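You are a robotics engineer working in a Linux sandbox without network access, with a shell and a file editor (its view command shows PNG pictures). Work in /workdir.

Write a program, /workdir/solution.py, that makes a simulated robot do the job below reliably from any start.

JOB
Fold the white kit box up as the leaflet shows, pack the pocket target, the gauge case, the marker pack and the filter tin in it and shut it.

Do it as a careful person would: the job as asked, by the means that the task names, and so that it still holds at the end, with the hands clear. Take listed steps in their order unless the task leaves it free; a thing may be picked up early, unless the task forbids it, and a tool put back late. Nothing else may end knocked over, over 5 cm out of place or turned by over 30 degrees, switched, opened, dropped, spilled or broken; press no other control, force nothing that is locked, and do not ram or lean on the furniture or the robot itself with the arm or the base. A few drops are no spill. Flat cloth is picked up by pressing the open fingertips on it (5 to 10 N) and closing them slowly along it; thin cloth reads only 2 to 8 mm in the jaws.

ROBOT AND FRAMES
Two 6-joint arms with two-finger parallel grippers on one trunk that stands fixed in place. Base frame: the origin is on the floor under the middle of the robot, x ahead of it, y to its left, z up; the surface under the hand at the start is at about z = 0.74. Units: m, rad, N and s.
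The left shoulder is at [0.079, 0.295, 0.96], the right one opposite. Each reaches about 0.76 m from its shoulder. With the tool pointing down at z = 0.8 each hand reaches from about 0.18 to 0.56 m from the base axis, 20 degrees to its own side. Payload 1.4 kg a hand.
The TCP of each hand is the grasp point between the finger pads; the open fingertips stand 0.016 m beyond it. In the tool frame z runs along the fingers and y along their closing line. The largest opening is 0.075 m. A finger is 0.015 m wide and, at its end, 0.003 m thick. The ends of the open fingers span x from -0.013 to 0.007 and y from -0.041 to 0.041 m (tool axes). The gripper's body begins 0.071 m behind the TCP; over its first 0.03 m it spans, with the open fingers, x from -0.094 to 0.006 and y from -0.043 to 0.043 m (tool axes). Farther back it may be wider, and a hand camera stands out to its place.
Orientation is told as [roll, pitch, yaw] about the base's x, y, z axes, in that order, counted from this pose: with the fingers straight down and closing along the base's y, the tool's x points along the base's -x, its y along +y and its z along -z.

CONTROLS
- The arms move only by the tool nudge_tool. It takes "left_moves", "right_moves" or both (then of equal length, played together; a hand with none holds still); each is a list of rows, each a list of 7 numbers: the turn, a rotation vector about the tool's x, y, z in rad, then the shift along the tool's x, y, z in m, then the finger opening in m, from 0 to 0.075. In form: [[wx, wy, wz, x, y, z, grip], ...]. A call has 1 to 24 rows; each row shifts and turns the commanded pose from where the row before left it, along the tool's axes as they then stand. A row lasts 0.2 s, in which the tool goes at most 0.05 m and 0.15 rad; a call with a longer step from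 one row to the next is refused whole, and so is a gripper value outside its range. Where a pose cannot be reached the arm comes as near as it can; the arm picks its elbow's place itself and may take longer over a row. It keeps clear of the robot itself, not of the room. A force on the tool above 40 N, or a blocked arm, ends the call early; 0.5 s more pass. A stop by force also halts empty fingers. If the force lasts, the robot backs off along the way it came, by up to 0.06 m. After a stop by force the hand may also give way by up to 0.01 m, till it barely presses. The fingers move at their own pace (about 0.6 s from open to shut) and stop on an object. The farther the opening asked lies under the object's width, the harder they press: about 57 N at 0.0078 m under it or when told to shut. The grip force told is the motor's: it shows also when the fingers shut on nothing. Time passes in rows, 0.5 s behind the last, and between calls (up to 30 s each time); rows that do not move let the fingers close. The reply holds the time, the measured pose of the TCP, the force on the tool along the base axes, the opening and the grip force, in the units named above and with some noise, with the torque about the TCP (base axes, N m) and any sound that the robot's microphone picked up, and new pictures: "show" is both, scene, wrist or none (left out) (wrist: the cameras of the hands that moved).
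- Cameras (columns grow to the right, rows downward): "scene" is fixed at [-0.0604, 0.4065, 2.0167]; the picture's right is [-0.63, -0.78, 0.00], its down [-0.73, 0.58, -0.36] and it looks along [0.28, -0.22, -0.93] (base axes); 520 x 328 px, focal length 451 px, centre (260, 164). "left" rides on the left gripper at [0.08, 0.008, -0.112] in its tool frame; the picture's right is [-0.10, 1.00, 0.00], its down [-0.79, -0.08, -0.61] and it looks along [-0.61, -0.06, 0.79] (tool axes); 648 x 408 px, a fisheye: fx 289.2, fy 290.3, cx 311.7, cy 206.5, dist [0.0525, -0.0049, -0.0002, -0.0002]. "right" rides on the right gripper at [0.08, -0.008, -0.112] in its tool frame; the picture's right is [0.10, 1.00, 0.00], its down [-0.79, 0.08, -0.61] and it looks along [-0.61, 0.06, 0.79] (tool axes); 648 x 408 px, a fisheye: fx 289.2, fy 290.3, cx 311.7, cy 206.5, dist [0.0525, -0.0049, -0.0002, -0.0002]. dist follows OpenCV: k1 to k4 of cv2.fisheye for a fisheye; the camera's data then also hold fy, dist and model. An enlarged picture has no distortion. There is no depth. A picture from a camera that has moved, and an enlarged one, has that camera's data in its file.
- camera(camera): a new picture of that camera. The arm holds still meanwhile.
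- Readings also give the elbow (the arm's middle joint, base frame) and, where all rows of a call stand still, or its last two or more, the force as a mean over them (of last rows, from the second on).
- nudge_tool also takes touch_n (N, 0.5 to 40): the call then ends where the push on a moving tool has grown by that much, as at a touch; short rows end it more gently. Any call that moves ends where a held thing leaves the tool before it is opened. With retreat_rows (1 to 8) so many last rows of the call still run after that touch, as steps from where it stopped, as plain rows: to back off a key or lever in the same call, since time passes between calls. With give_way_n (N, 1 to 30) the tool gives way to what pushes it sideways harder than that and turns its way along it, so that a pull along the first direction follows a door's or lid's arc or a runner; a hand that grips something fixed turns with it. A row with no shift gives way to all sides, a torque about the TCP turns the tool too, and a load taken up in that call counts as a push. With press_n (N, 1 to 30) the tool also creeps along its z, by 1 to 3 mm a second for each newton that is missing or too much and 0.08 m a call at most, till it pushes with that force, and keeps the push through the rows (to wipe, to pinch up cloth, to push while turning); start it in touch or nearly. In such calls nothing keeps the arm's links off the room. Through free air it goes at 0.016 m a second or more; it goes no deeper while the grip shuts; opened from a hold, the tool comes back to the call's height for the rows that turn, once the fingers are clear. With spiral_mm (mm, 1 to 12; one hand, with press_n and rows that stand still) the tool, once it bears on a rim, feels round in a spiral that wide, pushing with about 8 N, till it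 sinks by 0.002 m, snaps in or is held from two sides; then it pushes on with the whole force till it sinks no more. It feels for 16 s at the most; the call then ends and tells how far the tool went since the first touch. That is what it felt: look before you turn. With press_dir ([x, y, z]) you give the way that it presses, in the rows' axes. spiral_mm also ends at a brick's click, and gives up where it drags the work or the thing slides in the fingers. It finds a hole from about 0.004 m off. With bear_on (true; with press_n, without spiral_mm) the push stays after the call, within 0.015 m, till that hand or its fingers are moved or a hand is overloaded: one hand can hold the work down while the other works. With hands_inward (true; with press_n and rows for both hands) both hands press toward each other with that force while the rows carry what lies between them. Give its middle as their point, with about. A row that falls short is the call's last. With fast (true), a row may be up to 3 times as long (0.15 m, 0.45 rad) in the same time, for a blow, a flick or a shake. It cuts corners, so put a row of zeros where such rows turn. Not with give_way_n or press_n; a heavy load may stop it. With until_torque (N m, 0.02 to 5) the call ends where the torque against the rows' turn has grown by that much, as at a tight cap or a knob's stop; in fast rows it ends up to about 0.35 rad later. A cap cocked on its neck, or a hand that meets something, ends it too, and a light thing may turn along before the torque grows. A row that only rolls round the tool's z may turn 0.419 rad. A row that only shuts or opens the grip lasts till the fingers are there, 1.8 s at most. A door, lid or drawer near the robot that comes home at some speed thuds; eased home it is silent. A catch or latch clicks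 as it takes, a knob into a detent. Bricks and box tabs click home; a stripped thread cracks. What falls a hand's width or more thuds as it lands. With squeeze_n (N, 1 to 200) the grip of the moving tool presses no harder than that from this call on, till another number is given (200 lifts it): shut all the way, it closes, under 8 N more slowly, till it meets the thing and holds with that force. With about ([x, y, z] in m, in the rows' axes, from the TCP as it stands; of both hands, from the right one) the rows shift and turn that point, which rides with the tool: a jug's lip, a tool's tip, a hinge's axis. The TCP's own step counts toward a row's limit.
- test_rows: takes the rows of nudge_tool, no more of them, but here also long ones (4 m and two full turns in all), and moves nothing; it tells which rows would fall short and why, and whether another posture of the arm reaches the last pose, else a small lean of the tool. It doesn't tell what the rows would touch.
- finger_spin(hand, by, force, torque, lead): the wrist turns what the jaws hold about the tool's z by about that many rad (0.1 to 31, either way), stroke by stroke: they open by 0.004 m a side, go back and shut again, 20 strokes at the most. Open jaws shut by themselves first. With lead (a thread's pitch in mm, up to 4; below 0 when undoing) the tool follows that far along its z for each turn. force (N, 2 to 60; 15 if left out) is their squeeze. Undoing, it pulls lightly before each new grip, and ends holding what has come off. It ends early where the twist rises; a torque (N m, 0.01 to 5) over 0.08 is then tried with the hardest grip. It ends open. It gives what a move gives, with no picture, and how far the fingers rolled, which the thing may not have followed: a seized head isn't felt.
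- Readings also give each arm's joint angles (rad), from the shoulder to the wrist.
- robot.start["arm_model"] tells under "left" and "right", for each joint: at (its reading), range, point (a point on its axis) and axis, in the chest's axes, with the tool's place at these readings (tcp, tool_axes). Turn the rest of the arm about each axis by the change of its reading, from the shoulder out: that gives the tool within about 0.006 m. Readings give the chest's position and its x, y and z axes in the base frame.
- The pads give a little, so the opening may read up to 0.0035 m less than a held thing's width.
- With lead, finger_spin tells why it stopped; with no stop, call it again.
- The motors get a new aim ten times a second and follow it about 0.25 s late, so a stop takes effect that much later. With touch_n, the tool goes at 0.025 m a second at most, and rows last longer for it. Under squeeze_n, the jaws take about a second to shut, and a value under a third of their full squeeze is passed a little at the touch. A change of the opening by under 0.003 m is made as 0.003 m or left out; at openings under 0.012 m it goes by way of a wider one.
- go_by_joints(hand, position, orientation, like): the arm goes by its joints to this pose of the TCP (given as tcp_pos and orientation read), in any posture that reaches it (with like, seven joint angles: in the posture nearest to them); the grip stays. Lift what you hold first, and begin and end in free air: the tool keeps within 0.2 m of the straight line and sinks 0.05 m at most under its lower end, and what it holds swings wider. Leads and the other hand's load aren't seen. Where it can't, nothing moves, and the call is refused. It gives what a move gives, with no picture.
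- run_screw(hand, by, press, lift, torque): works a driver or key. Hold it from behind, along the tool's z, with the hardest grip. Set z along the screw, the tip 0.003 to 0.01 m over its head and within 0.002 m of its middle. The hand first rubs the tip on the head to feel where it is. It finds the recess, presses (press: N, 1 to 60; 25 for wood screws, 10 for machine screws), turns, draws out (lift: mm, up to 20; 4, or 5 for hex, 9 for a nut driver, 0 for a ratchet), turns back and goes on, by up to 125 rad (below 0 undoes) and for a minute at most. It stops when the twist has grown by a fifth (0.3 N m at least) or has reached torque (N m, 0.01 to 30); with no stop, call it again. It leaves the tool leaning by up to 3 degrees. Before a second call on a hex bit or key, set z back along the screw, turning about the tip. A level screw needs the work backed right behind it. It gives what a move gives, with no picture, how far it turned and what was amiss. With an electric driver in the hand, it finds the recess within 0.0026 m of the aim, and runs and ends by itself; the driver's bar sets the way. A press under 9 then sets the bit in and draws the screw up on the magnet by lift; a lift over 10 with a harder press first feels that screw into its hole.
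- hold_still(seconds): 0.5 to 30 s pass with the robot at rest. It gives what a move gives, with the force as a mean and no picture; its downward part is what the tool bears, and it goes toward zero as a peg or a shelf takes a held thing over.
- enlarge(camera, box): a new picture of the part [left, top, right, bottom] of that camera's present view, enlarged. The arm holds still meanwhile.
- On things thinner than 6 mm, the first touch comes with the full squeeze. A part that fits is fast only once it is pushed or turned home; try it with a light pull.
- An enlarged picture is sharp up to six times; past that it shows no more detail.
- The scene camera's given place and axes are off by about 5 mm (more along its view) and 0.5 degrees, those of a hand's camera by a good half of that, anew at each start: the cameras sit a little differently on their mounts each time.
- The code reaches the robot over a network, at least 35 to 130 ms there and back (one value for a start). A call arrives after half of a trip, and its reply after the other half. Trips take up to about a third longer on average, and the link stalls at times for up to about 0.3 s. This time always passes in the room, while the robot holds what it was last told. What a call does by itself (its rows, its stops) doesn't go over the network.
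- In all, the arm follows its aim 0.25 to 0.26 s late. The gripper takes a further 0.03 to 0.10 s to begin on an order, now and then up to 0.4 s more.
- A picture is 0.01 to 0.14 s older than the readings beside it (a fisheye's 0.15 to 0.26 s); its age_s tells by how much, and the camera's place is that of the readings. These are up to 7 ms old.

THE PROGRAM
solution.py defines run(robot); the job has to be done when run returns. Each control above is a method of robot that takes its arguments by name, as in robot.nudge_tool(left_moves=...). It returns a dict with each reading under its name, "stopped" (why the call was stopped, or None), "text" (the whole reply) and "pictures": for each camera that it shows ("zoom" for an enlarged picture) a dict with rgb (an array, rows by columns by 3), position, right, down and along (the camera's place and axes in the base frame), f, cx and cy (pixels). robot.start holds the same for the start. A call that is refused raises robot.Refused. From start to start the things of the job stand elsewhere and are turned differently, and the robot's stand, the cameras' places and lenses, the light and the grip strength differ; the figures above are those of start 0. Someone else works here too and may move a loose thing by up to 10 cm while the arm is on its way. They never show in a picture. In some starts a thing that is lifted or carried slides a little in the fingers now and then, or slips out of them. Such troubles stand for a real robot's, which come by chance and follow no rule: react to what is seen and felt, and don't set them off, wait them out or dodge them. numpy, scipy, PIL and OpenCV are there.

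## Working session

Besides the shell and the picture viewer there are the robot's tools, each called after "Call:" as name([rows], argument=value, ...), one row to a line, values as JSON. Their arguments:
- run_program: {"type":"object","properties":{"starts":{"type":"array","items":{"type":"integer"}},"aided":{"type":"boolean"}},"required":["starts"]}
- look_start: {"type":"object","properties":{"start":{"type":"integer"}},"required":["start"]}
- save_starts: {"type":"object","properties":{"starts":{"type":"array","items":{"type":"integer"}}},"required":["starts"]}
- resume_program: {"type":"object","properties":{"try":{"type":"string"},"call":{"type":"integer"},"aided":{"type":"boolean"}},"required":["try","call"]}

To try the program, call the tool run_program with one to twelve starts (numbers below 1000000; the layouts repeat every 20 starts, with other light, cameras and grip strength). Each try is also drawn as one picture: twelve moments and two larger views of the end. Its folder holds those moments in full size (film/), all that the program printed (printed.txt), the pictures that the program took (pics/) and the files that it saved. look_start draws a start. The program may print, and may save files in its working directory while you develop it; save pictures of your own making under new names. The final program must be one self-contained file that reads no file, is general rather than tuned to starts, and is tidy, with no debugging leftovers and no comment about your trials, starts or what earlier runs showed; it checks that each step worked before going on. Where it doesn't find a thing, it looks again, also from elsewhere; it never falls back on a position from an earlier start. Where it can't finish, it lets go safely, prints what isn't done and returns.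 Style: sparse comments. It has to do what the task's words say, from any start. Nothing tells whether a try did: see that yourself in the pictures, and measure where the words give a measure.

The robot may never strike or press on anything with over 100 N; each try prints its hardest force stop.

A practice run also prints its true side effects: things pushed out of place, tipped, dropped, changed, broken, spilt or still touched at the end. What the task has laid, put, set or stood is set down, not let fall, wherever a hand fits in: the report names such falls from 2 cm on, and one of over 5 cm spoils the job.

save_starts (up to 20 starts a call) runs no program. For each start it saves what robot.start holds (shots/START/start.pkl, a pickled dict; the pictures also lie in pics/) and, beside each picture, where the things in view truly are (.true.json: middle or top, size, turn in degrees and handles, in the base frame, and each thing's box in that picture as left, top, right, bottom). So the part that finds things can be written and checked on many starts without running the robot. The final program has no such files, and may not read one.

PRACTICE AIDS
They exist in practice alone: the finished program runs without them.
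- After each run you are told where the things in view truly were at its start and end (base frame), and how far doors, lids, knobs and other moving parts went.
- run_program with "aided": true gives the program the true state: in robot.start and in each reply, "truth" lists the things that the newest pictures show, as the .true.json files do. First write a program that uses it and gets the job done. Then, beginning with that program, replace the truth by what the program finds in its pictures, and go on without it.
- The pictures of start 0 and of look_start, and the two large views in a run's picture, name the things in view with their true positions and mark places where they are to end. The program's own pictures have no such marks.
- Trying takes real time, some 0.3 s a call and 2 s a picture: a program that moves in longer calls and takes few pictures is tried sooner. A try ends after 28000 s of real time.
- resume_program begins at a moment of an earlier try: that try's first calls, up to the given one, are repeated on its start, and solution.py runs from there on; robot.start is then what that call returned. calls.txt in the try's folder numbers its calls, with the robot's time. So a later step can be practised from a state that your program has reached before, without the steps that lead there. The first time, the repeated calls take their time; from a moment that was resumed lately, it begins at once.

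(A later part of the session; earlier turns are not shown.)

```bash
cd /workdir/dev && ls -la && wc -l *.py && cat mk.py head.py kin.py model.py
```

```text
total 5824
drwxr-xr-x 2 agent agent    4096 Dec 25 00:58 .
drwxr-xr-x 7 agent agent    4096 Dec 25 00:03 ..
-rw-r--r-- 1 agent agent    3013 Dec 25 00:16 arm.py
-rw-r--r-- 1 agent agent     615 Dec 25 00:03 base.py
-rw-r--r-- 1 agent agent    1535 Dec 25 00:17 dbg.py
-rw-r--r-- 1 agent agent    1065 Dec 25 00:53 dry.py
-rw-r--r-- 1 agent agent    1324 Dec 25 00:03 e1.py
-rw-r--r-- 1 agent agent    1839 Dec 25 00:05 e2.py
-rw-r--r-- 1 agent agent    3647 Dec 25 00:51 e3.py
-rw-r--r-- 1 agent agent  673286 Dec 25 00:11 fit006.pkl
-rw-r--r-- 1 agent agent     657 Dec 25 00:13 head.py
-rw-r--r-- 1 agent agent    5599 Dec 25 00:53 job.py
-rw-r--r-- 1 agent agent    1421 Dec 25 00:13 kin.py
-rwxr-xr-x 1 agent agent     156 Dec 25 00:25 last.sh
-rw-r--r-- 1 agent agent     170 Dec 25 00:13 lib.py
-rw-r--r-- 1 agent agent 5100128 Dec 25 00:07 map.npy
-rw-r--r-- 1 agent agent     368 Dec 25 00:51 mk.py
-rw-r--r-- 1 agent agent    3714 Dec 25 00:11 model.py
-rw-r--r-- 1 agent agent    4852 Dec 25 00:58 move.py
-rw-r--r-- 1 agent agent    3894 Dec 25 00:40 move_old.py
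-rw-r--r-- 1 agent agent     353 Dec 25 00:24 pin.py
-rwxr-xr-x 1 agent agent      83 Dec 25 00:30 py
-rw-r--r-- 1 agent agent    1014 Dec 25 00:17 sheet.py
-rw-r--r-- 1 agent agent     528 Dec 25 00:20 show.py
-rw-r--r-- 1 agent agent    1086 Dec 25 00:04 t1.py
-rw-r--r-- 1 agent agent    1166 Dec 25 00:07 t2.py
-rw-r--r-- 1 agent agent    2697 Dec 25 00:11 t3.py
-rw-r--r-- 1 agent agent    1606 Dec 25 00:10 t4.py
-rw-r--r-- 1 agent agent    2322 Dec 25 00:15 t5.py
-rw-r--r-- 1 agent agent     967 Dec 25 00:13 t6.py
-rw-r--r-- 1 agent agent    2181 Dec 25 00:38 t7.py
-rw-r--r-- 1 agent agent    4130 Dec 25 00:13 track.py
-rw-r--r-- 1 agent agent     440 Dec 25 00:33 txt.py
-rw-r--r-- 1 agent agent     802 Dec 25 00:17 x1.py
-rw-r--r-- 1 agent agent    1036 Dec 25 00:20 x2.py
-rw-r--r-- 1 agent agent    1083 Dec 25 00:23 x3.py
-rw-r--r-- 1 agent agent    1310 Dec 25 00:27 x4.py
-rw-r--r-- 1 agent agent     884 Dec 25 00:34 x5.py
-rw-r--r-- 1 agent agent    1221 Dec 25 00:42 x6.py
-rw-r--r-- 1 agent agent    1279 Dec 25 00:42 x7.py
-rw-r--r-- 1 agent agent    1586 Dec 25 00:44 x8.py
-rw-r--r-- 1 agent agent    1460 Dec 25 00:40 xl.py
-rw-r--r-- 1 agent agent     605 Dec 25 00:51 y1.py
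-rw-r--r-- 1 agent agent    1261 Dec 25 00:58 y2.py
   54 arm.py
   18 base.py
   29 dbg.py
   23 dry.py
   28 e1.py
   39 e2.py
   55 e3.py
   35 head.py
   88 job.py
   31 kin.py
    3 lib.py
    5 mk.py
   70 model.py
   88 move.py
   78 move_old.py
    6 pin.py
   22 sheet.py
    8 show.py
   21 t1.py
   24 t2.py
   46 t3.py
   28 t4.py
   34 t5.py
   18 t6.py
   37 t7.py
   75 track.py
    8 txt.py
   14 x1.py
   22 x2.py
   18 x3.py
   21 x4.py
   17 x5.py
   23 x6.py
   21 x7.py
   27 x8.py
   22 xl.py
    9 y1.py
   20 y2.py
 1185 total
import sys,glob,base64
parts=['head','kin','model','track','arm','move','job','dbg','e3',sys.argv[1]]
st=''
if len(sys.argv)>2: st=base64.b64encode(open(glob.glob(f'/workdir/runs/{sys.argv[2]}*/state_{sys.argv[3]}.pkl')[0],'rb').read()).decode()
open('/workdir/solution.py','w').write('\n'.join(open(f'/workdir/dev/{p}.py').read() for p in parts)+f'\nSTATE={st!r}\n')
import numpy as np
import cv2
from scipy.ndimage import map_coordinates
from scipy.optimize import least_squares
from scipy.spatial.transform import Rotation as Rot

R0 = np.diag([-1., 1, -1])
TABLE = 0.74
UP = np.array([0., 0, 1])


def rv(v):
    return Rot.from_rotvec(np.asarray(v, float)).as_matrix()


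def vr(R):
    return Rot.from_matrix(R).as_rotvec()


def rx(deg):
    return rv([np.radians(deg), 0, 0])


def ry(deg):
    return rv([0, np.radians(deg), 0])


def rz(deg):
    return rv([0, 0, np.radians(deg)])


def read_pose(r, h):
    return np.array(r[h + '_tcp_pos'], float), Rot.from_euler('xyz', r[h + '_orientation']).as_matrix() @ R0


def skew(a): return np.array([[0,-a[2],a[1]],[a[2],0,-a[0]],[-a[1],a[0],0]])
J6=[0,1,3,4,5,6]
class Chain:
    def __init__(s,start,h):
        m=start['arm_model'][h]
        C=np.array(start['chest axes'],float).T; o=np.array(start['chest position'],float)
        s.q0=np.array(m['at'])[J6]; s.lo,s.hi=np.array(m['range'])[J6].T
        s.pt=np.array(m['point'])[J6]@C.T+o
        a=np.array(m['axis'])[J6]@C.T; s.ax=a/np.linalg.norm(a,axis=1)[:,None]
        s.p=C@np.array(m['tcp'])+o
        s.R=Rot.from_matrix(C@np.array(m['tool_axes']).T).as_matrix()
        s.K=[skew(a) for a in s.ax]; s.K2=[k@k for k in s.K]
    def fk(s,q):
        R=np.eye(3);t=np.zeros(3);P=[];A=[]
        for i in range(6):
            P.append(R@s.pt[i]+t);A.append(R@s.ax[i])
            d=q[i]-s.q0[i]; Q=np.eye(3)+np.sin(d)*s.K[i]+(1-np.cos(d))*s.K2[i]
            t=t+R@(s.pt[i]-Q@s.pt[i]);R=R@Q
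        return R@s.p+t,R@s.R,np.array(P),np.array(A)
    def jac(s,q):
        p,R,P,A=s.fk(q)
        return p,R,np.vstack([np.cross(A,p-P).T,A.T])
    def ik(s,p,R,q,n=40,free=False):
        q=np.array(q,float)
        for _ in range(n):
            pc,Rc,J=s.jac(q)
            e=np.r_[p-pc,0.2*vr(R@Rc.T)]; J[3:]*=0.2
            if e@e<1e-9:break
            d=J.T@np.linalg.solve(J@J.T+1e-4*np.eye(6),e)
            q=np.clip(q+d*min(1,0.4/np.abs(d).max()),s.lo-0.3*free,s.hi+0.3*free)
        return q,float(np.linalg.norm(e))
MM=0.001
HALF=1.5*MM
def _both(pts): return list(pts)+[(-x,y) for x,y in pts[::-1]]
def _panels():
    # name: parent, point on the crease, its axis, outline of the flat panel (mm)
    P={'base':(None,None,None,_both([(91.5,-86.5),(91.5,86.5)]))}
    P['front']=('base',(0,-86.5),(-1,0),_both([(92.5,-134.7),(92.5,-94),(91.2,-86.5)]))
    P['top']=('front',(0,-134.7),(-1,0),_both([(88.7,-141.5),(88.7,-134.7)]))
    P['inner']=('top',(0,-141.5),(-1,0),_both([(32,-187.1),(34.5,-190.1),(65.5,-190.1),(68,-187.1),(85.7,-187.1),(88.7,-141.5)]))
    P['back']=('base',(0,86.5),(1,0),_both([(91.1,86.5),(91.1,134.7)]))
    P['lid']=('back',(0,134.7),(1,0),_both([(87.3,134.7),(87.3,297.5)]))
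    P['flap']=('lid',(0,297.7),(1,0),_both([(81.6,297.5),(70.3,335.8)]))
    for n,s in (('R',1),('L',-1)):
        m=lambda pts:[(s*x,y) for x,y in pts][::s]
        P['side'+n]=('base',(s*91.5,0),(0,-s),m([(91.5,-83.2),(139,-83.2),(139,83.2),(91.5,83.2)]))
        P['fear'+n]=('side'+n,(0,-83.2),(-1,0),m([(94,-142.9),(127.2,-142.9),(137.1,-122.8),(137.1,-83.2),(94,-83.2)]))
        P['bear'+n]=('side'+n,(0,83.2),(1,0),m([(93.8,83.2),(137.1,83.2),(137.1,118.3),(127,138.4),(93.8,138.4)]))
        P['wing'+n]=('lid',(s*87,0),(0,-s),m([(87.3,140),(95,141.8),(105.4,149.6),(116.7,164.8),(126.4,183.8),(126.4,274),(87.3,290)]))
    return P
PANELS=_panels()
NAMES=list(PANELS)
POLY={n:np.array(p[3])*MM for n,p in PANELS.items()}
SLOTS=[np.array([(a,-77.5),(b,-77.5),(b,-81.5),(a,-81.5)])*MM for a,b in ((32,68),(-68,-32))]
def frames(ang):
    F={}
    for n,(par,pt,ax,_) in PANELS.items():
        if par is None:
            F[n]=(np.eye(3),np.zeros(3)); continue
        K=skew([ax[0],ax[1],0]); a=np.radians(ang.get(n,0.))
        Q=np.eye(3)+np.sin(a)*K+(1-np.cos(a))*K@K
        o=np.array([pt[0],pt[1],0])*MM; R,t=F[par]
        F[n]=(R@Q,t+R@(o-Q@o))
    return F
def inside(poly,xy):
    a=poly;b=np.roll(poly,-1,0);x=xy[:,:1];y=xy[:,1:2]
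    dy=b[:,1]-a[:,1]
    hit=((a[:,1]>y)!=(b[:,1]>y))&(x<a[:,0]+(y-a[:,1])*(b[:,0]-a[:,0])/np.where(dy==0,1,dy))
    return hit.sum(1)%2==1
def _edge_samples(step=4*MM):
    out=[]
    for k,n in enumerate(NAMES):
        for poly in [POLY[n]]+(SLOTS if n=='base' else []):
            for a,b in zip(poly,np.roll(poly,-1,0)):
                L=np.linalg.norm(b-a); t=(b-a)/L; m=max(1,int(L/step))
                if L<3.5*MM: continue
                for f in (np.arange(m)+.5)/m:
                    p=a+f*(b-a); o=(p+0.3*MM*np.array([t[1],-t[0]]))[None]
                    j=[i for i,q in enumerate(NAMES) if q!=n and inside(POLY[q],o)[0]]
                    out.append((k,*p,*t,j[0] if j else -1))
    return np.array(out)
EDGES=_edge_samples()
def project(c,P):
    x,y,z=P[...,0],P[...,1],P[...,2]
    if c.get('model')!='fisheye':
        z=np.maximum(z,1e-3)
        return np.stack([c['cx']-.5+c['f']*x/z,c['cy']-.5+c['f']*y/z],-1)
    r=np.hypot(x,y)+1e-12; t=np.minimum(np.arctan2(r,z),1.7); k=c['dist']; t2=t*t
    s=t*(1+t2*(k[0]+t2*(k[1]+t2*(k[2]+t2*k[3]))))/r
    return np.stack([c['cx']+c['f']*x*s,c['cy']+c['fy']*y*s],-1)
def rays(c,uv):
    uv=np.asarray(uv,float)
    if c.get('model')!='fisheye':
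        d=np.stack([(uv[...,0]+.5-c['cx'])/c['f'],(uv[...,1]+.5-c['cy'])/c['f'],np.ones(uv.shape[:-1])],-1)
        return d/np.linalg.norm(d,axis=-1,keepdims=True)
    x=(uv[...,0]-c['cx'])/c['f'];y=(uv[...,1]-c['cy'])/c['fy'];r=np.hypot(x,y)+1e-12;t=r.copy();k=c['dist']
    for _ in range(8):
        t2=t*t;t=r/(1+t2*(k[0]+t2*(k[1]+t2*(k[2]+t2*k[3]))))
    return np.stack([np.sin(t)*x/r,np.sin(t)*y/r,np.cos(t)],-1)
def cam_pose(c):
    return np.array(c['position'],float),Rot.from_matrix(np.array([c['right'],c['down'],c['along']]).T).as_matrix()
```

```bash
cd /workdir/dev && cat track.py arm.py move.py
```

```text
HINGES=NAMES[1:]
def _below(n,h):
    return n is not None and (n==h or _below(PANELS[n][0],h))
MOVES=np.array([[_below(n,h) for h in HINGES] for n in NAMES])
def hidden(F,eye,P,own,far=1.0,skip=()):
    """Whether a panel cuts the lines from the eye through the points P, before `far` times their length."""
    out=np.zeros(len(P),bool)
    for k,n in enumerate(NAMES):
        if n in skip: continue
        R,t=F[n]; e=(eye-t)@R; Q=(P-t)@R
        dz=e[2]-Q[:,2]; s=(e[2]-np.sign(e[2])*HALF)/np.where(np.abs(dz)<1e-9,1e-9,dz)
        m=(s>0)&(s<far)&(own!=k)
        if m.any(): out[m]|=inside(POLY[n],e[:2]+s[m,None]*(Q[m,:2]-e[:2]))
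    return out
class View:
    def __init__(s,c):
        s.c={k:v for k,v in c.items() if k!='rgb'}
        rgb=cv2.GaussianBlur(c['rgb'].astype('f4'),(0,0),0.8)
        s.red=rgb[...,0]; s.white=np.percentile(s.red,90)
        dark=(rgb[...,1]<0.36*s.white).astype('u1')
        s.dark=cv2.dilate(cv2.morphologyEx(dark,cv2.MORPH_OPEN,np.ones((11,11))),np.ones((5,5)))
def model_edges(ang,eye):
    F=frames(ang); k=EDGES[:,0].astype(int)
    R=np.array([F[n][0] for n in NAMES]); t=np.array([F[n][1] for n in NAMES])
    face=np.sign(((eye-t)*R[:,:,2]).sum(1))
    P=t[k]+np.einsum('nij,nj->ni',R[k],np.c_[EDGES[:,1:3],face[k]*HALF])
    T=np.einsum('nij,nj->ni',R[k][:,:,:2],EDGES[:,3:5])
    N=np.einsum('nij,nj->ni',R[k][:,:,:2],np.c_[EDGES[:,4],-EDGES[:,3]])
    V=eye-P; V/=np.linalg.norm(V,axis=1)[:,None]
    ok=(EDGES[:,5]<0)&(np.abs((V*R[k][:,:,2]).sum(1))>0.15)&~hidden(F,eye,P,k,0.995)
    on_card=hidden(F,eye,P+N*MM,k,9.)
    ok&=~on_card|((V*N).sum(1)>0.15)
    return F,P[ok],T[ok],N[ok],k[ok]
def track(view,p,R,cov,ang,sig,ranges):
    """Fit the camera's pose in the box frame, and the creases named in sig, to the card's edges."""
    c=view.c; H,W=view.red.shape; free=list(sig); ang=dict(ang); col=[HINGES.index(n) for n in free]
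    prior=np.zeros((6+len(free),)*2); prior[:6,:6]=np.linalg.inv(cov)
    prior[6:,6:]=np.diag([np.radians(sig[n])**-2 for n in free])
    x=np.zeros(len(prior)); out=None
    for rg in ranges:
        F,P,T,N,k=model_edges(ang,p)
        uv=project(c,(P-p)@R)
        ok=(uv[:,0]>3)&(uv[:,0]<W-4)&(uv[:,1]>3)&(uv[:,1]<H-4)
        P,T,N,k,uv=P[ok],T[ok],N[ok],k[ok],uv[ok]
        if len(P)<12: return None
        G=np.stack([project(c,(P+d*1e-5-p)@R)-uv for d in np.eye(3)],-1)/1e-5
        t=np.einsum('nij,nj->ni',G,T); n=np.c_[t[:,1],-t[:,0]]; n/=np.linalg.norm(n,axis=1)[:,None]+1e-12
        n*=np.sign((np.einsum('nij,nj->ni',G,N)*n).sum(1))[:,None]
        s=np.arange(-rg-2,rg+2.01,.5); Q=uv[:,None]+s[None,:,None]*n[:,None]
        I=map_coordinates(view.red,[Q[...,1],Q[...,0]],order=1,mode='nearest')
        D=map_coordinates(view.dark,[Q[...,1],Q[...,0]],order=0,mode='nearest')
        g=(I[:,:-4]-I[:,4:])*(D[:,2:-2]==0); s=s[2:-2]
        j=np.argmax(g*np.exp(-.5*(s/rg)**2),1).clip(1,len(s)-2); i=np.arange(len(j))
        a,b,d=g[i,j-1],g[i,j],g[i,j+1]
        off=s[j]+.25*np.clip((a-d)/np.minimum(a-2*b+d,-1e-6),-1,1)+.37
        seen=D[:,D.shape[1]//2]==0
        ok=(b>0.1*view.white)&(a>0)&(d>0)
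        if ok.sum()<12: return None
        g=np.einsum('ni,nij->nj',n,G)
        J=[-g,-np.cross(P-p,g)]
        for h,m in zip(free,col):
            par,pt,ax,_=PANELS[h]; Rp,tp=F[par]
            J.append(((np.cross(Rp@[ax[0],ax[1],0],P-tp-Rp@[pt[0]*MM,pt[1]*MM,0])*g).sum(1)*MOVES[k,m])[:,None])
        J=np.hstack(J); dx=np.zeros(len(x)); sg=max(rg/5,.6)
        for _ in range(5):
            r=off-J@dx; w=ok/(1+(r/sg)**2)**(1 if rg>5 else 2)/sg**2/3
            A=J.T@(J*w[:,None]); dx=np.linalg.solve(A+prior,J.T@(w*off)-prior@x)
        x+=dx; p=p+dx[:3]; R=rv(dx[3:6])@R
        for h,d in zip(free,dx[6:]): ang[h]=ang.get(h,0.)+np.degrees(d)
        good=ok&(np.abs(off-J@dx)<1.2)
        post=np.linalg.inv(A+prior)
        out=dict(p=p,R=R,ang=ang,cov=post[:6,:6],sig=dict(zip(free,np.degrees(np.sqrt(np.diag(post)[6:])))),
                 good=int(good.sum()),seen=int(seen.sum()),
                 hits={n:(int(good[k==i].sum()),int(seen[k==i].sum())) for i,n in enumerate(NAMES)})
    return out
CAL_SIG=np.r_[[.05]*6,[.004,.006,.012,.02],[.003],[.003]*3,[.006]*3,[.012]*2,[.015,.015,.008]]
LINK_MASS=np.array([1.4,1.0,.45,.4,.65])
class Arm:
    """One arm: its readings, its commanded pose, and a model of where the tool truly is."""
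    def __init__(s,start,h):
        s.h=h; s.ch=Chain(start,h); s.cal=np.zeros(len(CAL_SIG))
        s.q=np.array(start[h+'_joint angles'])[J6]; s.way=0.
        s.read(start); s.cmd=read_pose(start,h); s.grip=start[h+'_opening']
        pc,Rc=cam_pose(start['pictures'][h]); p,R=s.cmd
        s.mount=(R.T@(pc-p),R.T@Rc)
    def read(s,r):
        if s.h+'_tcp_pos' not in r: return
        q=s.ch.ik(*read_pose(r,s.h),np.array(r[s.h+'_joint angles'])[J6])[0]
        s.way=float(np.clip(s.way+(q[0]-s.q[0])/0.01,-1,1)); s.q=q
        s.force=np.array(r[s.h+'_contact_force']); s.opening=r[s.h+'_opening']
    def load(s,q):
        p,R,P,A=s.ch.fk(q)
        com=np.vstack([(P[1:5]+P[2:6])/2,p+R@[-.044,0,-.1]])
        m=np.cumsum((com*LINK_MASS[:,None])[::-1],0)[::-1]-np.cumsum(LINK_MASS[::-1])[::-1,None]*P[1:]
        return -9.81*(A[1:5,0]*m[:4,1]-A[1:5,1]*m[:4,0])-[7.5,4.5,.6,0]
    def slip(s,q,cal,way=0.,load=None):
        d=cal[:6].copy(); d[1:5]+=cal[6:10]*(s.load(q) if load is None else load); d[0]+=cal[10]*way
        return d
    def true(s,q=None,cal=None,way=None,load=None):
        q=s.q if q is None else q; cal=s.cal if cal is None else cal
        p,R,_,_=s.ch.fk(q+s.slip(q,cal,s.way if way is None else way,load))
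        K=skew([cal[17],cal[18],0]); Q=np.eye(3)+K+K@K/2
        return s.ch.pt[0]+Q@(p-s.ch.pt[0])+cal[19:22],Q@R
    def camera(s,q=None,cal=None,way=None,load=None):
        cal=s.cal if cal is None else cal
        p,R=s.true(q,cal,way,load)
        return p+R@(s.mount[0]+cal[11:14]),R@rv(cal[14:17])@s.mount[1]
    def solve(s,p,R,q=None):
        """Joint readings at which the tool truly has this pose, and how far that falls short."""
        q=s.q if q is None else q
        Q=rv([-s.cal[17],-s.cal[18],0]); p=s.ch.pt[0]+Q@(p-s.ch.pt[0]-s.cal[19:22]); R=Q@R
        d=s.slip(q,s.cal)
        qt,e=s.ch.ik(p,R,q+d,free=True)
        q=qt-s.slip(qt-d,s.cal)
        return q,e+0.2*np.maximum(0,np.maximum(s.ch.lo+.03-q,q-s.ch.hi+.03)).sum()+0.2*max(0,0.42-q[2])
def calibrate(arms,shots,box):
    """Fit both arms' errors and the blank's pose to camera poses seen on the flat blank."""
    n=len(CAL_SIG); hs=list(arms)
    def res(x):
        out=[x[:2*n]]; b=np.r_[x[-3:-1],TABLE+HALF]; Rb=rv([0,0,x[-1]])
        for h,q,way,load,p,R,W in shots:
            i=hs.index(h)*n
            pc,Rc=arms[h].camera(q,x[i:i+n]*CAL_SIG,way,load)
            out.append(W@np.r_[Rb.T@(pc-b)-p,vr(Rb.T@Rc@R.T)])
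        return np.concatenate(out)
    x=np.r_[np.concatenate([arms[h].cal/CAL_SIG for h in hs]),box]
    f=least_squares(res,x,x_scale=np.r_[np.ones(2*n),.02,.02,.05],loss='soft_l1',f_scale=2,max_nfev=12)
    for i,h in enumerate(hs): arms[h].cal=f.x[i*n:i*n+n]*CAL_SIG
    return f.x[-3:],f.fun[2*n:].reshape(-1,6)
TIP=np.array([0,0,0.0143])
KP=np.array([80.,80,80,10,10,10])
ZERO=np.zeros(3)
class Fault(Exception):
    pass
def between(a,b,f):
    return a[0]+f*(b[0]-a[0]),rv(f*vr(b[1]@a[1].T))@a[1]
class Mover:
    def __init__(s,robot):
        s.robot=robot; s.arms={h:Arm(robot.start,h) for h in ('left','right')}
        for a in s.arms.values(): s.rebase(a)
    def rebase(s,a):
        a.goal=a.q.copy(); a.qc=a.q.copy(); a.lead=np.zeros(6); a.push=ZERO
    def call(s,name,**k):
        r=getattr(s.robot,name)(**k)
        for a in s.arms.values(): a.read(r)
        s.last=r
        return r
    def aim(s,h):
        p,R=s.arms[h].true(s.arms[h].goal,way=0.)
        return p+R@TIP,R
    def tip(s,h):
        p,R=s.arms[h].true()
        return p+R@TIP,R
    def joints(s,h,poses,q=None):
        a=s.arms[h]; out=[]; q=a.q if q is None else q; worst=0
        for p,R in poses:
            q,e=a.solve(p-R@TIP,R,q); out.append(q); worst=max(worst,e)
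        return out,worst
    def lag(s,a,q):
        load=np.abs(a.load(q)[:2]+[7.5,4.5])
        return np.r_[.0039,.0031+.00138*load[0],.0031+.00125*load[1],.0105,.009,.0075]
    def play(s,plans,**opt):
        """Run rows {hand: [(joints, grip, push)]}, ahead of the joints' friction and give; False if cut short."""
        n=max(len(v) for v in plans.values()); rows={}; ends={}
        for h,plan in plans.items():
            a=s.arms[h]; p0,Ra=a.cmd; rows[h]=[]; ends[h]=[]; q0=a.goal; lead=a.lead
            for q,g,F in plan+plan[-1:]*(n-len(plan)):
                lead=np.clip(lead+(q-q0)/0.0007,-1,1); q0=q
                p,R,P,A=a.ch.fk(q)
                qc=np.clip(q+lead*s.lag(a,q)+np.cross(A,p+R@TIP-P)@F/KP,a.ch.lo+.005,a.ch.hi-.005)
                p,R=a.ch.fk(qc)[:2]; w=vr(Ra.T@R); d=Ra.T@(p-p0)
                k=min(1,.148/max(np.linalg.norm(w),1e-9),.049/max(np.linalg.norm(d),1e-9))
                p0,Ra=p0+Ra@d*k,Ra@rv(w*k)
                rows[h].append([float(v) for v in (*w*k,*d*k,g)]); ends[h].append(((p0,Ra),qc,q,lead,F,g))
        for i in range(0,n,24):
            r=s.call('nudge_tool',**{h+'_moves':rows[h][i:i+24] for h in rows},**(opt if i+24>=n else {k:v for k,v in opt.items() if k!='show'}))
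            early=r['stopped'] or 'out of reach' in r['text']
            for h in rows:
                a=s.arms[h]; a.cmd,a.qc,a.goal,a.lead,a.push,a.grip=ends[h][i:i+24][-1]
                if early: a.cmd=read_pose(r,h); s.rebase(a)
            if early and 'touch_n' not in opt: raise Fault(r['stopped'] or [t for t in r['text'].split('\n') if 'out of reach' in t][0])
            if early: return False
        return True
    def plan(s,h,pts,step=0.02,turn=0.1,grip=None,push=None,rest=0):
        """Rows along straight lines of the fingertips through pts: (p, R[, grip[, push]])."""
        a=s.arms[h]; cur=s.aim(h); g0=a.grip if grip is None else grip; F0=a.push; poses=[]; more=[]
        for w in pts:
            g=w[2] if len(w)>2 else g0; F=np.array(w[3] if len(w)>3 else ZERO if push is None else push,float)
            n=int(max(np.linalg.norm(w[0]-cur[0])/step,np.linalg.norm(vr(w[1]@cur[1].T))/turn,np.linalg.norm(F-F0)/4)-1e-6)+1
            for f in np.arange(1,n+1)/n:
                poses.append(between(cur,w,f)); more.append((g0+f*(g-g0),F0+f*(F-F0)))
            cur=w; g0=g; F0=F
        qs,e=s.joints(h,poses,a.goal)
        if e>0.002: raise Fault(f'the {h} hand cannot reach {np.round(pts[-1][0],3)} ({e:.3f})')
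        rows=[(q,*m) for q,m in zip(qs,more)]
        return rows+rows[-1:]*rest
    def line(s,h,pts,step=0.02,turn=0.1,grip=None,push=None,rest=0,**opt):
        return s.play({h:s.plan(h,pts,step,turn,grip,push,rest)},**opt)
    def swing(s,h,p,R,grip=None,rest=0,**opt):
        """Go by the joints through free air."""
        a=s.arms[h]; q0=a.goal
        q1,e=s.reach(h,p,R)
        if e>0.002: raise Fault(f'the {h} hand cannot reach {np.round(p,3)} ({e:.3f})')
        path=[a.ch.fk(q0+f*(q1-q0))[:2] for f in np.linspace(0,1,9)]
        n=int(8*max(max(np.linalg.norm(u[0]-v[0])/0.04,np.linalg.norm(vr(u[1]@v[1].T))/0.135) for u,v in zip(path,path[1:])))+1
        rows=[(q0+f*(q1-q0),a.grip if grip is None else grip,ZERO) for f in np.arange(1,n+1)/n]
        return s.play({h:rows+rows[-1:]*rest},**opt)
    def reach(s,h,p,R):
        a=s.arms[h]; d=p-a.ch.pt[0]; az=np.arctan2(d[1],d[0])
        roll=np.arctan2(-R[1,0]+R[0,1]*-1,-R[0,0]+R[1,1])-az; roll=(roll+np.pi)%(2*np.pi)-np.pi
        q=np.array([az*a.ch.ax[0,2],.6,1.7,.7,1.57,np.clip(roll*(1 if h=='left' else -1),-2,2)])
        return a.solve(p-R@TIP,R,q)
    def felt(s,h):
        """The push of the tip, from how far the joints stand off their command."""
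        a=s.arms[h]; p,R,P,A=a.ch.fk(a.q); lag=s.lag(a,a.q)
        J=np.cross(A,p+R@TIP-P)/(KP*lag)[:,None]
        return np.linalg.lstsq(J,(a.qc-a.q)/lag-a.lead,rcond=None)[0]
```

```bash
cd /workdir/dev && cat job.py dbg.py e3.py y1.py y2.py dry.py last.sh
```

```text
def unit(v): return np.asarray(v,float)/np.linalg.norm(v)
def tool(z,cam):
    """Tool axes with the fingers along z and the camera's side toward cam."""
    z=unit(z); x=unit(cam-z*(z@cam))
    return np.array([x,np.cross(z,x),z]).T
class Job(Mover):
    def RB(s): return rv([0,0,s.box[2]])
    def W(s,X,Y,Z=0.): return np.r_[s.box[:2],TABLE]+s.RB()@np.array([X,Y,Z])*MM
    def B(s,p): return s.RB().T@(p-np.r_[s.box[:2],TABLE])/MM
    def D(s,X,Y,Z=0.): return s.RB()@np.array([X,Y,Z],float)
    def crease(s,name,at):
        """The point of a crease beside the blank's point `at`, its axis, and the flap's flat and inward directions."""
        par,pt,ax,_=PANELS[name]; R,t=frames(s.ang)[par]; ax=np.r_[ax,0.]; pt=np.r_[pt,0.]
        o=pt+ax*((np.r_[at,0.]-pt)@ax); Rb=s.RB()
        return s.W(0,0,1.5)+Rb@(t+R@o*MM),Rb@R@ax,Rb@R@np.cross(UP,ax),Rb@R@UP
    def upright(s,h,pts,spin=0.,least=0.):
        """The steepest tool, leaning toward its own arm, that reaches all these points."""
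        d=np.mean(pts,0)-s.arms[h].ch.pt[0]
        for tilt in np.arange(least,56,5.):
            R=rz(np.degrees(np.arctan2(d[1],d[0])))@ry(-tilt)@rz(spin)@R0
            if all(s.reach(h,p+.03*unit(d*[1,1,0])+UP*.03,R)[1]<.001 for p in pts): return R
        raise Fault(f'the {h} hand cannot reach {np.round(pts[0],3)}')
    def rise(s,h,z=.11):
        p,R=s.tip(h)[0],s.aim(h)[1]; a=s.arms[h]
        if np.any(a.push): s.line(h,[(p,R,a.grip,UP*min(0,a.push[2])/2)])
        back=-R[:,2]/max(.5,-R[2,2])*max(0,TABLE+z-p[2])
        s.line(h,[(p+UP*.012,R),(p+back+UP*.012,R)],step=.03)
    def press(s,h,p,R,force):
        s.swing(h,p+UP*.05,R,grip=0)
        p=p+UP*.006*np.hypot(*R[:2,2])
        s.line(h,[(p+UP*.004,R),(p,R,0,-UP*3),(p,R,0,force)],step=.015)
    def park(s,h):
        s.swing(h,np.r_[.28,-.2,.9] if h=='right' else np.r_[.3,.42,.9],R0)
    def drag(s,goal,spots,force=7.):
        """Slide the blank under both hands' fingertips."""
        start=s.box.copy(); n=int(max(np.linalg.norm((goal-start)[:2])/.05,abs(goal[2]-start[2])/.2))+1
        def at(f,h):
            b=start+f*(goal-start)
            return np.r_[b[:2],TABLE]+rv([0,0,b[2]])@spots[h]
        spots={h:np.r_[v,3.]*MM for h,v in spots.items()}; R={}; lead={}
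        for h in spots:
            R[h]=s.upright(h,[at(0,h),at(1,h)]); s.press(h,at(0,h),R[h],-UP*force)
            spots[h]=s.B(s.tip(h)[0])*MM; lead[h]=np.zeros(3)
        for f in list(np.arange(1,n+1)/n)+[1,1,1]:
            s.play({h:s.plan(h,[(at(f,h),R[h],0,lead[h]-UP*force)],step=.008) for h in spots})
            err={h:(at(f,h)-s.tip(h)[0])*[1,1,0] for h in spots}
            say('drag',f,*[x for h in spots for x in (err[h]/MM,lead[h])],bx(s))
            if f==1 and max(map(np.linalg.norm,err.values()))<.004: break
            for h in spots: lead[h]=lead[h]+150*err[h]
        for h in spots: s.rise(h,.06)
    def scoop(s,h,name,at,cam,moment,push,lean=10.,opening=.05,upto=60):
        """Lift a flat flap by friction on its edge, then get behind it and push it up."""
        o,ax,out,up=s.crease(name,at); r=(s.W(*at,1.5)-o)@out
        R=tool(-UP*np.cos(np.radians(lean))-out*np.sin(np.radians(lean)),cam); side=R[:,1]*np.sign(R[:,1]@out)*opening/2
        def arc(deg): return out*np.cos(np.radians(deg))+up*np.sin(np.radians(deg))
        def finger(): 
            p,Rt=s.tip(h); return p+Rt[:,1]*np.sign(Rt[:,1]@out)*s.arms[h].opening/2
        def go(p,F=ZERO): return p-side,R,opening,F
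        edge=o+out*r-UP*HALF
        s.swing(h,edge+out*.008+UP*.035-side,R,grip=opening)
        s.line(h,[go(edge+out*.008+UP*.003),go(edge+out*.007,-UP*3),go(edge,-UP*3-out*push)],step=.008); stf(s,h,'in',s.RB().T@out)
        p0=finger(); th=0.
        for _ in range(12):
            t=th+9; F=-arc(th)*push+arc(th+90)*moment/r*min(1,t/19)
            s.line(h,[go(p0+r*(arc(t)-out),F)],step=.003)
            d=finger()-p0+out*r; th=np.degrees(np.arctan2(d@up,d@out)); stf(s,h,f'{th:.0f} {np.hypot(d@up,d@out)/MM:.0f}',s.RB().T@out)
            if np.hypot(d@up,d@out)<r-.01: raise Fault('slipped')
            if th>33: break
        rest=th-19; s.line(h,[go(p0+r*(arc(rest)-out),-arc(rest)*push/2),go(p0+r*(arc(rest)-out)+out*.012),go(edge+out*.008+UP*.004)],step=.005); stf(s,h,'back',s.RB().T@out)
        low=(r*np.sin(np.radians(rest))-.004)*-R[:,2]/-R[2,2]; th=rest
        for _ in range(12):
            t=th+14; F=-arc(th)*push*np.clip((50-th)/50,0,1)+arc(th+90)*moment/r*min(1,(t-rest)/19)
            s.line(h,[go(p0+r*(arc(t)-out)-low,F)],step=.004)
            d=finger()+low-p0+out*r; th=np.degrees(np.arctan2(d@up,d@out)); stf(s,h,f'{th:.0f} {np.hypot(d@up,d@out)/MM:.0f}',s.RB().T@out)
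            if th>upto: break
        s.line(h,[go(p0+r*(arc(th-19)-out)-low+out*.008)],step=.008); stf(s,h,'off',s.RB().T@out)
        s.ang[name]=th-19
    def jaws(s,name,at,cam,deg,r):
        o,ax,out,up=s.crease(name,at); d=out*np.cos(np.radians(deg))+up*np.sin(np.radians(deg))
        return o+d*r,tool(-d,cam)
    def bend(s,h,name,at,cam,r,first,last,spring=19):
        """Pinch a raised flap from above its edge and turn it about its crease."""
        P=lambda deg,g,F=ZERO,more=0:(*s.jaws(name,at,cam,deg,r+more),g,F)
        s.line(h,[P(first,.075,more=.03),P(first,.075)]); stf(s,h,'at')
        s.line(h,[P(first,0)],grip=0,rest=2); stf(s,h,'shut'); say(s.arms[h].opening/MM,bx(s))
        s.line(h,[P(t,0,-UP*2) for t in np.linspace(first,last,5)[1:]],step=.006,turn=.06); stf(s,h,'bent'); say(bx(s))
        s.line(h,[P(last-spring,0)],turn=.06); stf(s,h,'back')
        s.ang[name]=last-spring
import pickle
LOG=[]
class Spy:
    def __init__(s,robot):
        s._r=robot; s.start=robot.start; s.Refused=robot.Refused; s.n=0; s.job=None
        LOG.append(dict(tag='start',r=robot.start))
    def __getattr__(s,name):
        def f(**k):
            r=getattr(s._r,name)(**k); s.n+=1
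            LOG.append(dict(tag=name,k=k,r=r,n=s.n))
            return r
        return f
def note(tag,**k):
    LOG.append(dict(tag='note',what=tag,**k))
def say(*a):
    t=' '.join(str(np.round(x,1)) if isinstance(x,(np.ndarray,float)) else str(x) for x in a)
    LOG.append(dict(tag='say',t=t))
def dump():
    for e in LOG:
        if 'r' in e:
            e['r']=dict(e['r']); e['r']['pictures']={h:{**c,'rgb':cv2.imencode('.jpg',c['rgb'],[cv2.IMWRITE_JPEG_QUALITY,97])[1]} for h,c in e['r'].get('pictures',{}).items()}
    pickle.dump(LOG,open('log.pkl','wb'))
    open('say.txt','w').write('\n'.join(e['t'] for e in LOG if e['tag']=='say')+'\n')
SHORT={'right side':'sideR','left side':'sideL','right front ear':'fearR','left front ear':'fearL','right back ear':'bearR','left back ear':'bearL','front wall':'front','wall top':'top','inner wall':'inner','back wall':'back','lid':'lid','lid flap':'flap','right lid wing':'wingR','left lid wing':'wingL'}
def true_angles(r):
    return {SHORT[t['name'][14:]]:t['now'] for t in r.get('truth',[]) if t['name'][14:] in SHORT and 'now' in t}
def true_box(r):
    b=[t for t in r.get('truth',[]) if t['name']=='white kit box']
    return (b[0]['centre'],b[0]['yaw'],b[0]['tilt']) if b else None
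def ang(s): return ' '.join(f'{k}={v:.1f}' for k,v in true_angles(s.last).items() if abs(v-s.shown.get(k,0))>.7 and not s.shown.__setitem__(k,v))
def bx(s):
    b=true_box(s.last); return '' if b is None else f'box {b[0]} {b[1]} {b[2]}'
def stf(s,h,tag='',w=None):
    t,R=s.tip(h); c,Rc=s.aim(h); a=s.arms[h]; o=oc=np.zeros(3)
    if w is not None: sg=np.sign((s.RB()@w)@R[:,1]); o=R[:,1]*sg*a.opening/2; oc=Rc[:,1]*sg*a.opening/2
    I=lambda v:'['+' '.join(f'{x:.0f}' for x in v)+']'
    say(tag,'tip',I(s.B(t+o)),'aim',I(s.B(c+oc)),'F',I(s.RB().T@s.felt(h)),'rot',I(np.degrees(s.RB().T@vr(R@Rc.T))),ang(s),(s.last['stopped'] or '')[:60],'SHORT'*('out of reach' in s.last['text']))
class Exp(Job):
    def shot(s,h,wide):
        a=s.arms[h]; c=s.last['pictures'][h]; pc,Rc=a.camera(); Rb=s.RB(); b=np.r_[s.box[:2],TABLE+HALF]
        f=track(View(c),Rb.T@(pc-b),Rb.T@Rc,np.diag([.02**2]*3+[.06**2]*3),{},{},(40,40,25,15,8,4,3) if wide else (15,8,4,3))
        if f is None or f['good']<80: say('no fit'); return
        s.shots.append((h,a.q,a.way,a.load(a.q),f['p'],f['R'],np.linalg.inv(np.linalg.cholesky(f['cov']+np.diag([.0005**2]*3+[.0015**2]*3)))))
        s.box,_=calibrate(s.arms,s.shots,s.box)
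    def calib(s):
        b=true_box(s.robot.start); s.box=np.r_[b[0][:2],np.radians(b[1]%360)]; s.shots=[]; b0=s.box.copy(); s.ang={}; s.shown={}
        for h,other in (('left','right'),('right','left')):
            a=s.arms[h]; o=s.arms[other]
            s.swing(other,np.r_[.3,o.ch.pt[0,1]*1.4,.95],R0)
            for k,(X,Y,Z,pit,rol,spin) in enumerate([(0,-30,130,0,0,0),(60,-60,60,0,0,-80),(-60,-20,60,-20,0,-70),(60,-100,70,0,20,80),(-40,-110,60,-15,-20,70),(0,60,70,-30,0,0),(-40,-120,60,-10,15,0)]):
                if h=='right': Y+=170+max(0,s.box[1]-.17)*800
                p=s.W(X,Y,Z); d=p-a.ch.pt[0]
                R=rz(np.degrees(np.arctan2(d[1],d[0])))@ry(pit)@rx(rol)@rz(spin)@R0
                if s.reach(h,p,R)[1]>.002: say('skip',h,k); continue
                s.swing(h,p,R,grip=.075*(k%2==0),rest=1,show='wrist'); s.shot(h,k<2)
            p,R=s.tip(h); s.line(h,[(p+UP*.08,R)])
        s.boff=s.box-b0; say('boff',s.boff*1e3)
    def look(s):
        b=true_box(s.last)
        if b: s.box=np.r_[b[0][:2],np.radians(b[1]%360)]+s.boff
        s.ang.update(true_angles(s.last))
    def peek(s,size=0.2,at=(0,0,30)):
        c=s.scene; pc,Rc=cam_pose(c); d=Rc.T@(s.W(*at)-pc); u,v=project(c,d); w=size*c['f']/d[2]
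        r=s.call('enlarge',camera='scene',box=[int(max(0,u-w)),int(max(0,v-w*.63)),int(min(520,u+w)),int(min(328,v+w*.63))])
    def save(s,name):
        d={k:v for k,v in s.__dict__.items() if k not in('robot','last','arms')}
        d['arms']={h:{k:v for k,v in a.__dict__.items() if k!='ch'} for h,a in s.arms.items()}
        d['chs']={h:a.ch.__dict__ for h,a in s.arms.items()}; d['n']=s.robot.n
        pickle.dump(d,open(f'state_{name}.pkl','wb')); say('saved',name,'at call',s.robot.n)
def run(robot):
    import base64,traceback
    np.set_printoptions(suppress=True)
    spy=Spy(robot)
    if STATE:
        d=pickle.loads(base64.b64decode(STATE)); s=Exp.__new__(Exp); s.robot=spy; s.last=robot.start; spy.n=d.pop('n'); arms=d.pop('arms'); chs=d.pop('chs'); s.__dict__.update(d); s.arms={}
        for h in arms:
            a=s.arms[h]=Arm.__new__(Arm); a.__dict__.update(arms[h]); a.ch=Chain.__new__(Chain); a.ch.__dict__.update(chs[h])
    else:
        s=Exp(spy); s.scene={k:v for k,v in robot.start['pictures']['scene'].items() if k!='rgb'}
    try:
        if not STATE: s.calib(); s.save('cal')
        main(s)
    except Exception: say(traceback.format_exc()[-500:])
    dump()
def main(s):
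    s.drag(np.r_[.35,.25,np.pi]+s.boff,{'left':(0,-40),'right':(0,230)}); s.look(); say(bx(s)); s.save('drag')
    for name,sg in (('sideR',1),('sideL',-1)):
        s.park('left')
        p=s.W(0,30,3); s.press('right',p,s.upright('right',[p],least=30),s.D(sg*4,0,-20)); s.look(); say(bx(s))
        s.scoop('left',name,(sg*139,-20),s.D(0,-1),.3,12)
        s.rise('right'); s.park('right'); s.look(); say(bx(s))
        s.bend('left',name,(0,-20),s.D(0,-1),.025,80,108)
        s.line('left',[(*s.aim('left'),.04)],grip=.04,rest=1); s.rise('left'); s.look(); say(s.ang[name]); s.save(name)
def main(s):
    s.park('left')
    p=s.W(0,60,3); R=s.upright('right',[p],spin=30,least=40); s.press('right',p,R,-UP*3)
    for n in (15,20):
        r=s.call('nudge_tool',right_moves=[[0,0,0,0,0,0,0]]*8,press_n=n,press_dir=[float(v) for v in R.T@-UP],bear_on=True)
        say([t for t in r['text'].split('\n') if not t.startswith(('left_','right_','chest'))],s.B(s.tip('right')[0]),s.arms['right'].force,np.degrees(vr(s.tip('right')[1]@R.T)))
    s.look(); say(bx(s))
    R=s.RB()@rz(180)@R0
    for X,Y,Z in ((0,-110,3),(0,-230,0)):
        p=s.W(X,Y,Z); s.press('left',p,R,-UP*10); p=s.tip('left')[0]
        for F in (3,4,5,6,7,8,9,10,11,12):
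            s.line('left',[(p,R,0,s.D(0,-F,-10))]); say(F,s.B(s.tip('left')[0]),s.RB().T@s.felt('left'),s.RB().T@s.arms['left'].force)
            if np.linalg.norm(s.tip('left')[0]-p)>.015: break
        s.rise('left',.04); s.look(); say(bx(s),s.arms['right'].force)
    for N in (6,8,10):
        try: s.scoop('left','sideL',(-139,-60),s.D(0,-1),.3,N,upto=30)
        except Fault as e: say(e)
        s.rise('left',.05); s.look(); say(bx(s),s.arms['right'].force)
        if s.ang['sideL']>3: break
    r=s.call('nudge_tool',right_moves=[[0,0,0,0,0,0,0]]*2); say(s.B(s.tip('right')[0]),s.arms['right'].force)
import sys,os,pickle,numpy as np,runpy,json,glob
os.chdir('/tmp')
G={}; exec(compile(open('/workdir/solution.py').read(),'solution.py','exec'),G)
n=int(sys.argv[1])%20 if len(sys.argv)>1 else 12
start=pickle.load(open(f'/workdir/shots/{n}/start.pkl','rb'))
class Mock:
    class Refused(Exception):pass
    def __init__(s): s.start=start
    def __getattr__(s,n): return lambda **k:dict(stopped=None,text='every row is in reach',pictures=start['pictures'])
orig=G['Mover'].play
def play(s,plans,**k):
    r=orig(s,plans,**k)
    for a in s.arms.values(): a.q=a.goal.copy(); a.opening=max(a.grip,.002); a.force=np.zeros(3)
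    return r
G['Mover'].play=play
G['Exp'].look=lambda s,*a,**k:None
def calib(s):
    b=[t for f in glob.glob(f'/workdir/shots/{n}/pics/*.true.json') for t in json.load(open(f)) if t['name']=='white kit box'][0]
    s.box=np.r_[b['centre'][:2],np.radians(b['yaw']%360)]; s.ang={}; s.shown={}; s.boff=np.zeros(3)
G['Exp'].calib=calib
G['run'](Mock())
t=open('/tmp/say.txt').read()
print(t[-600:] if 'Error' in t or 'Fault' in t else 'dry ok')
#!/bin/bash
date +%T; d=$(ls -d /workdir/runs/* | tail -1); cat $d/say.txt; cd /workdir/dev; python3 show.py - "${1:-n>0}" ${2:-0.6} ${3:-5} 2>&1 | tail -1
```

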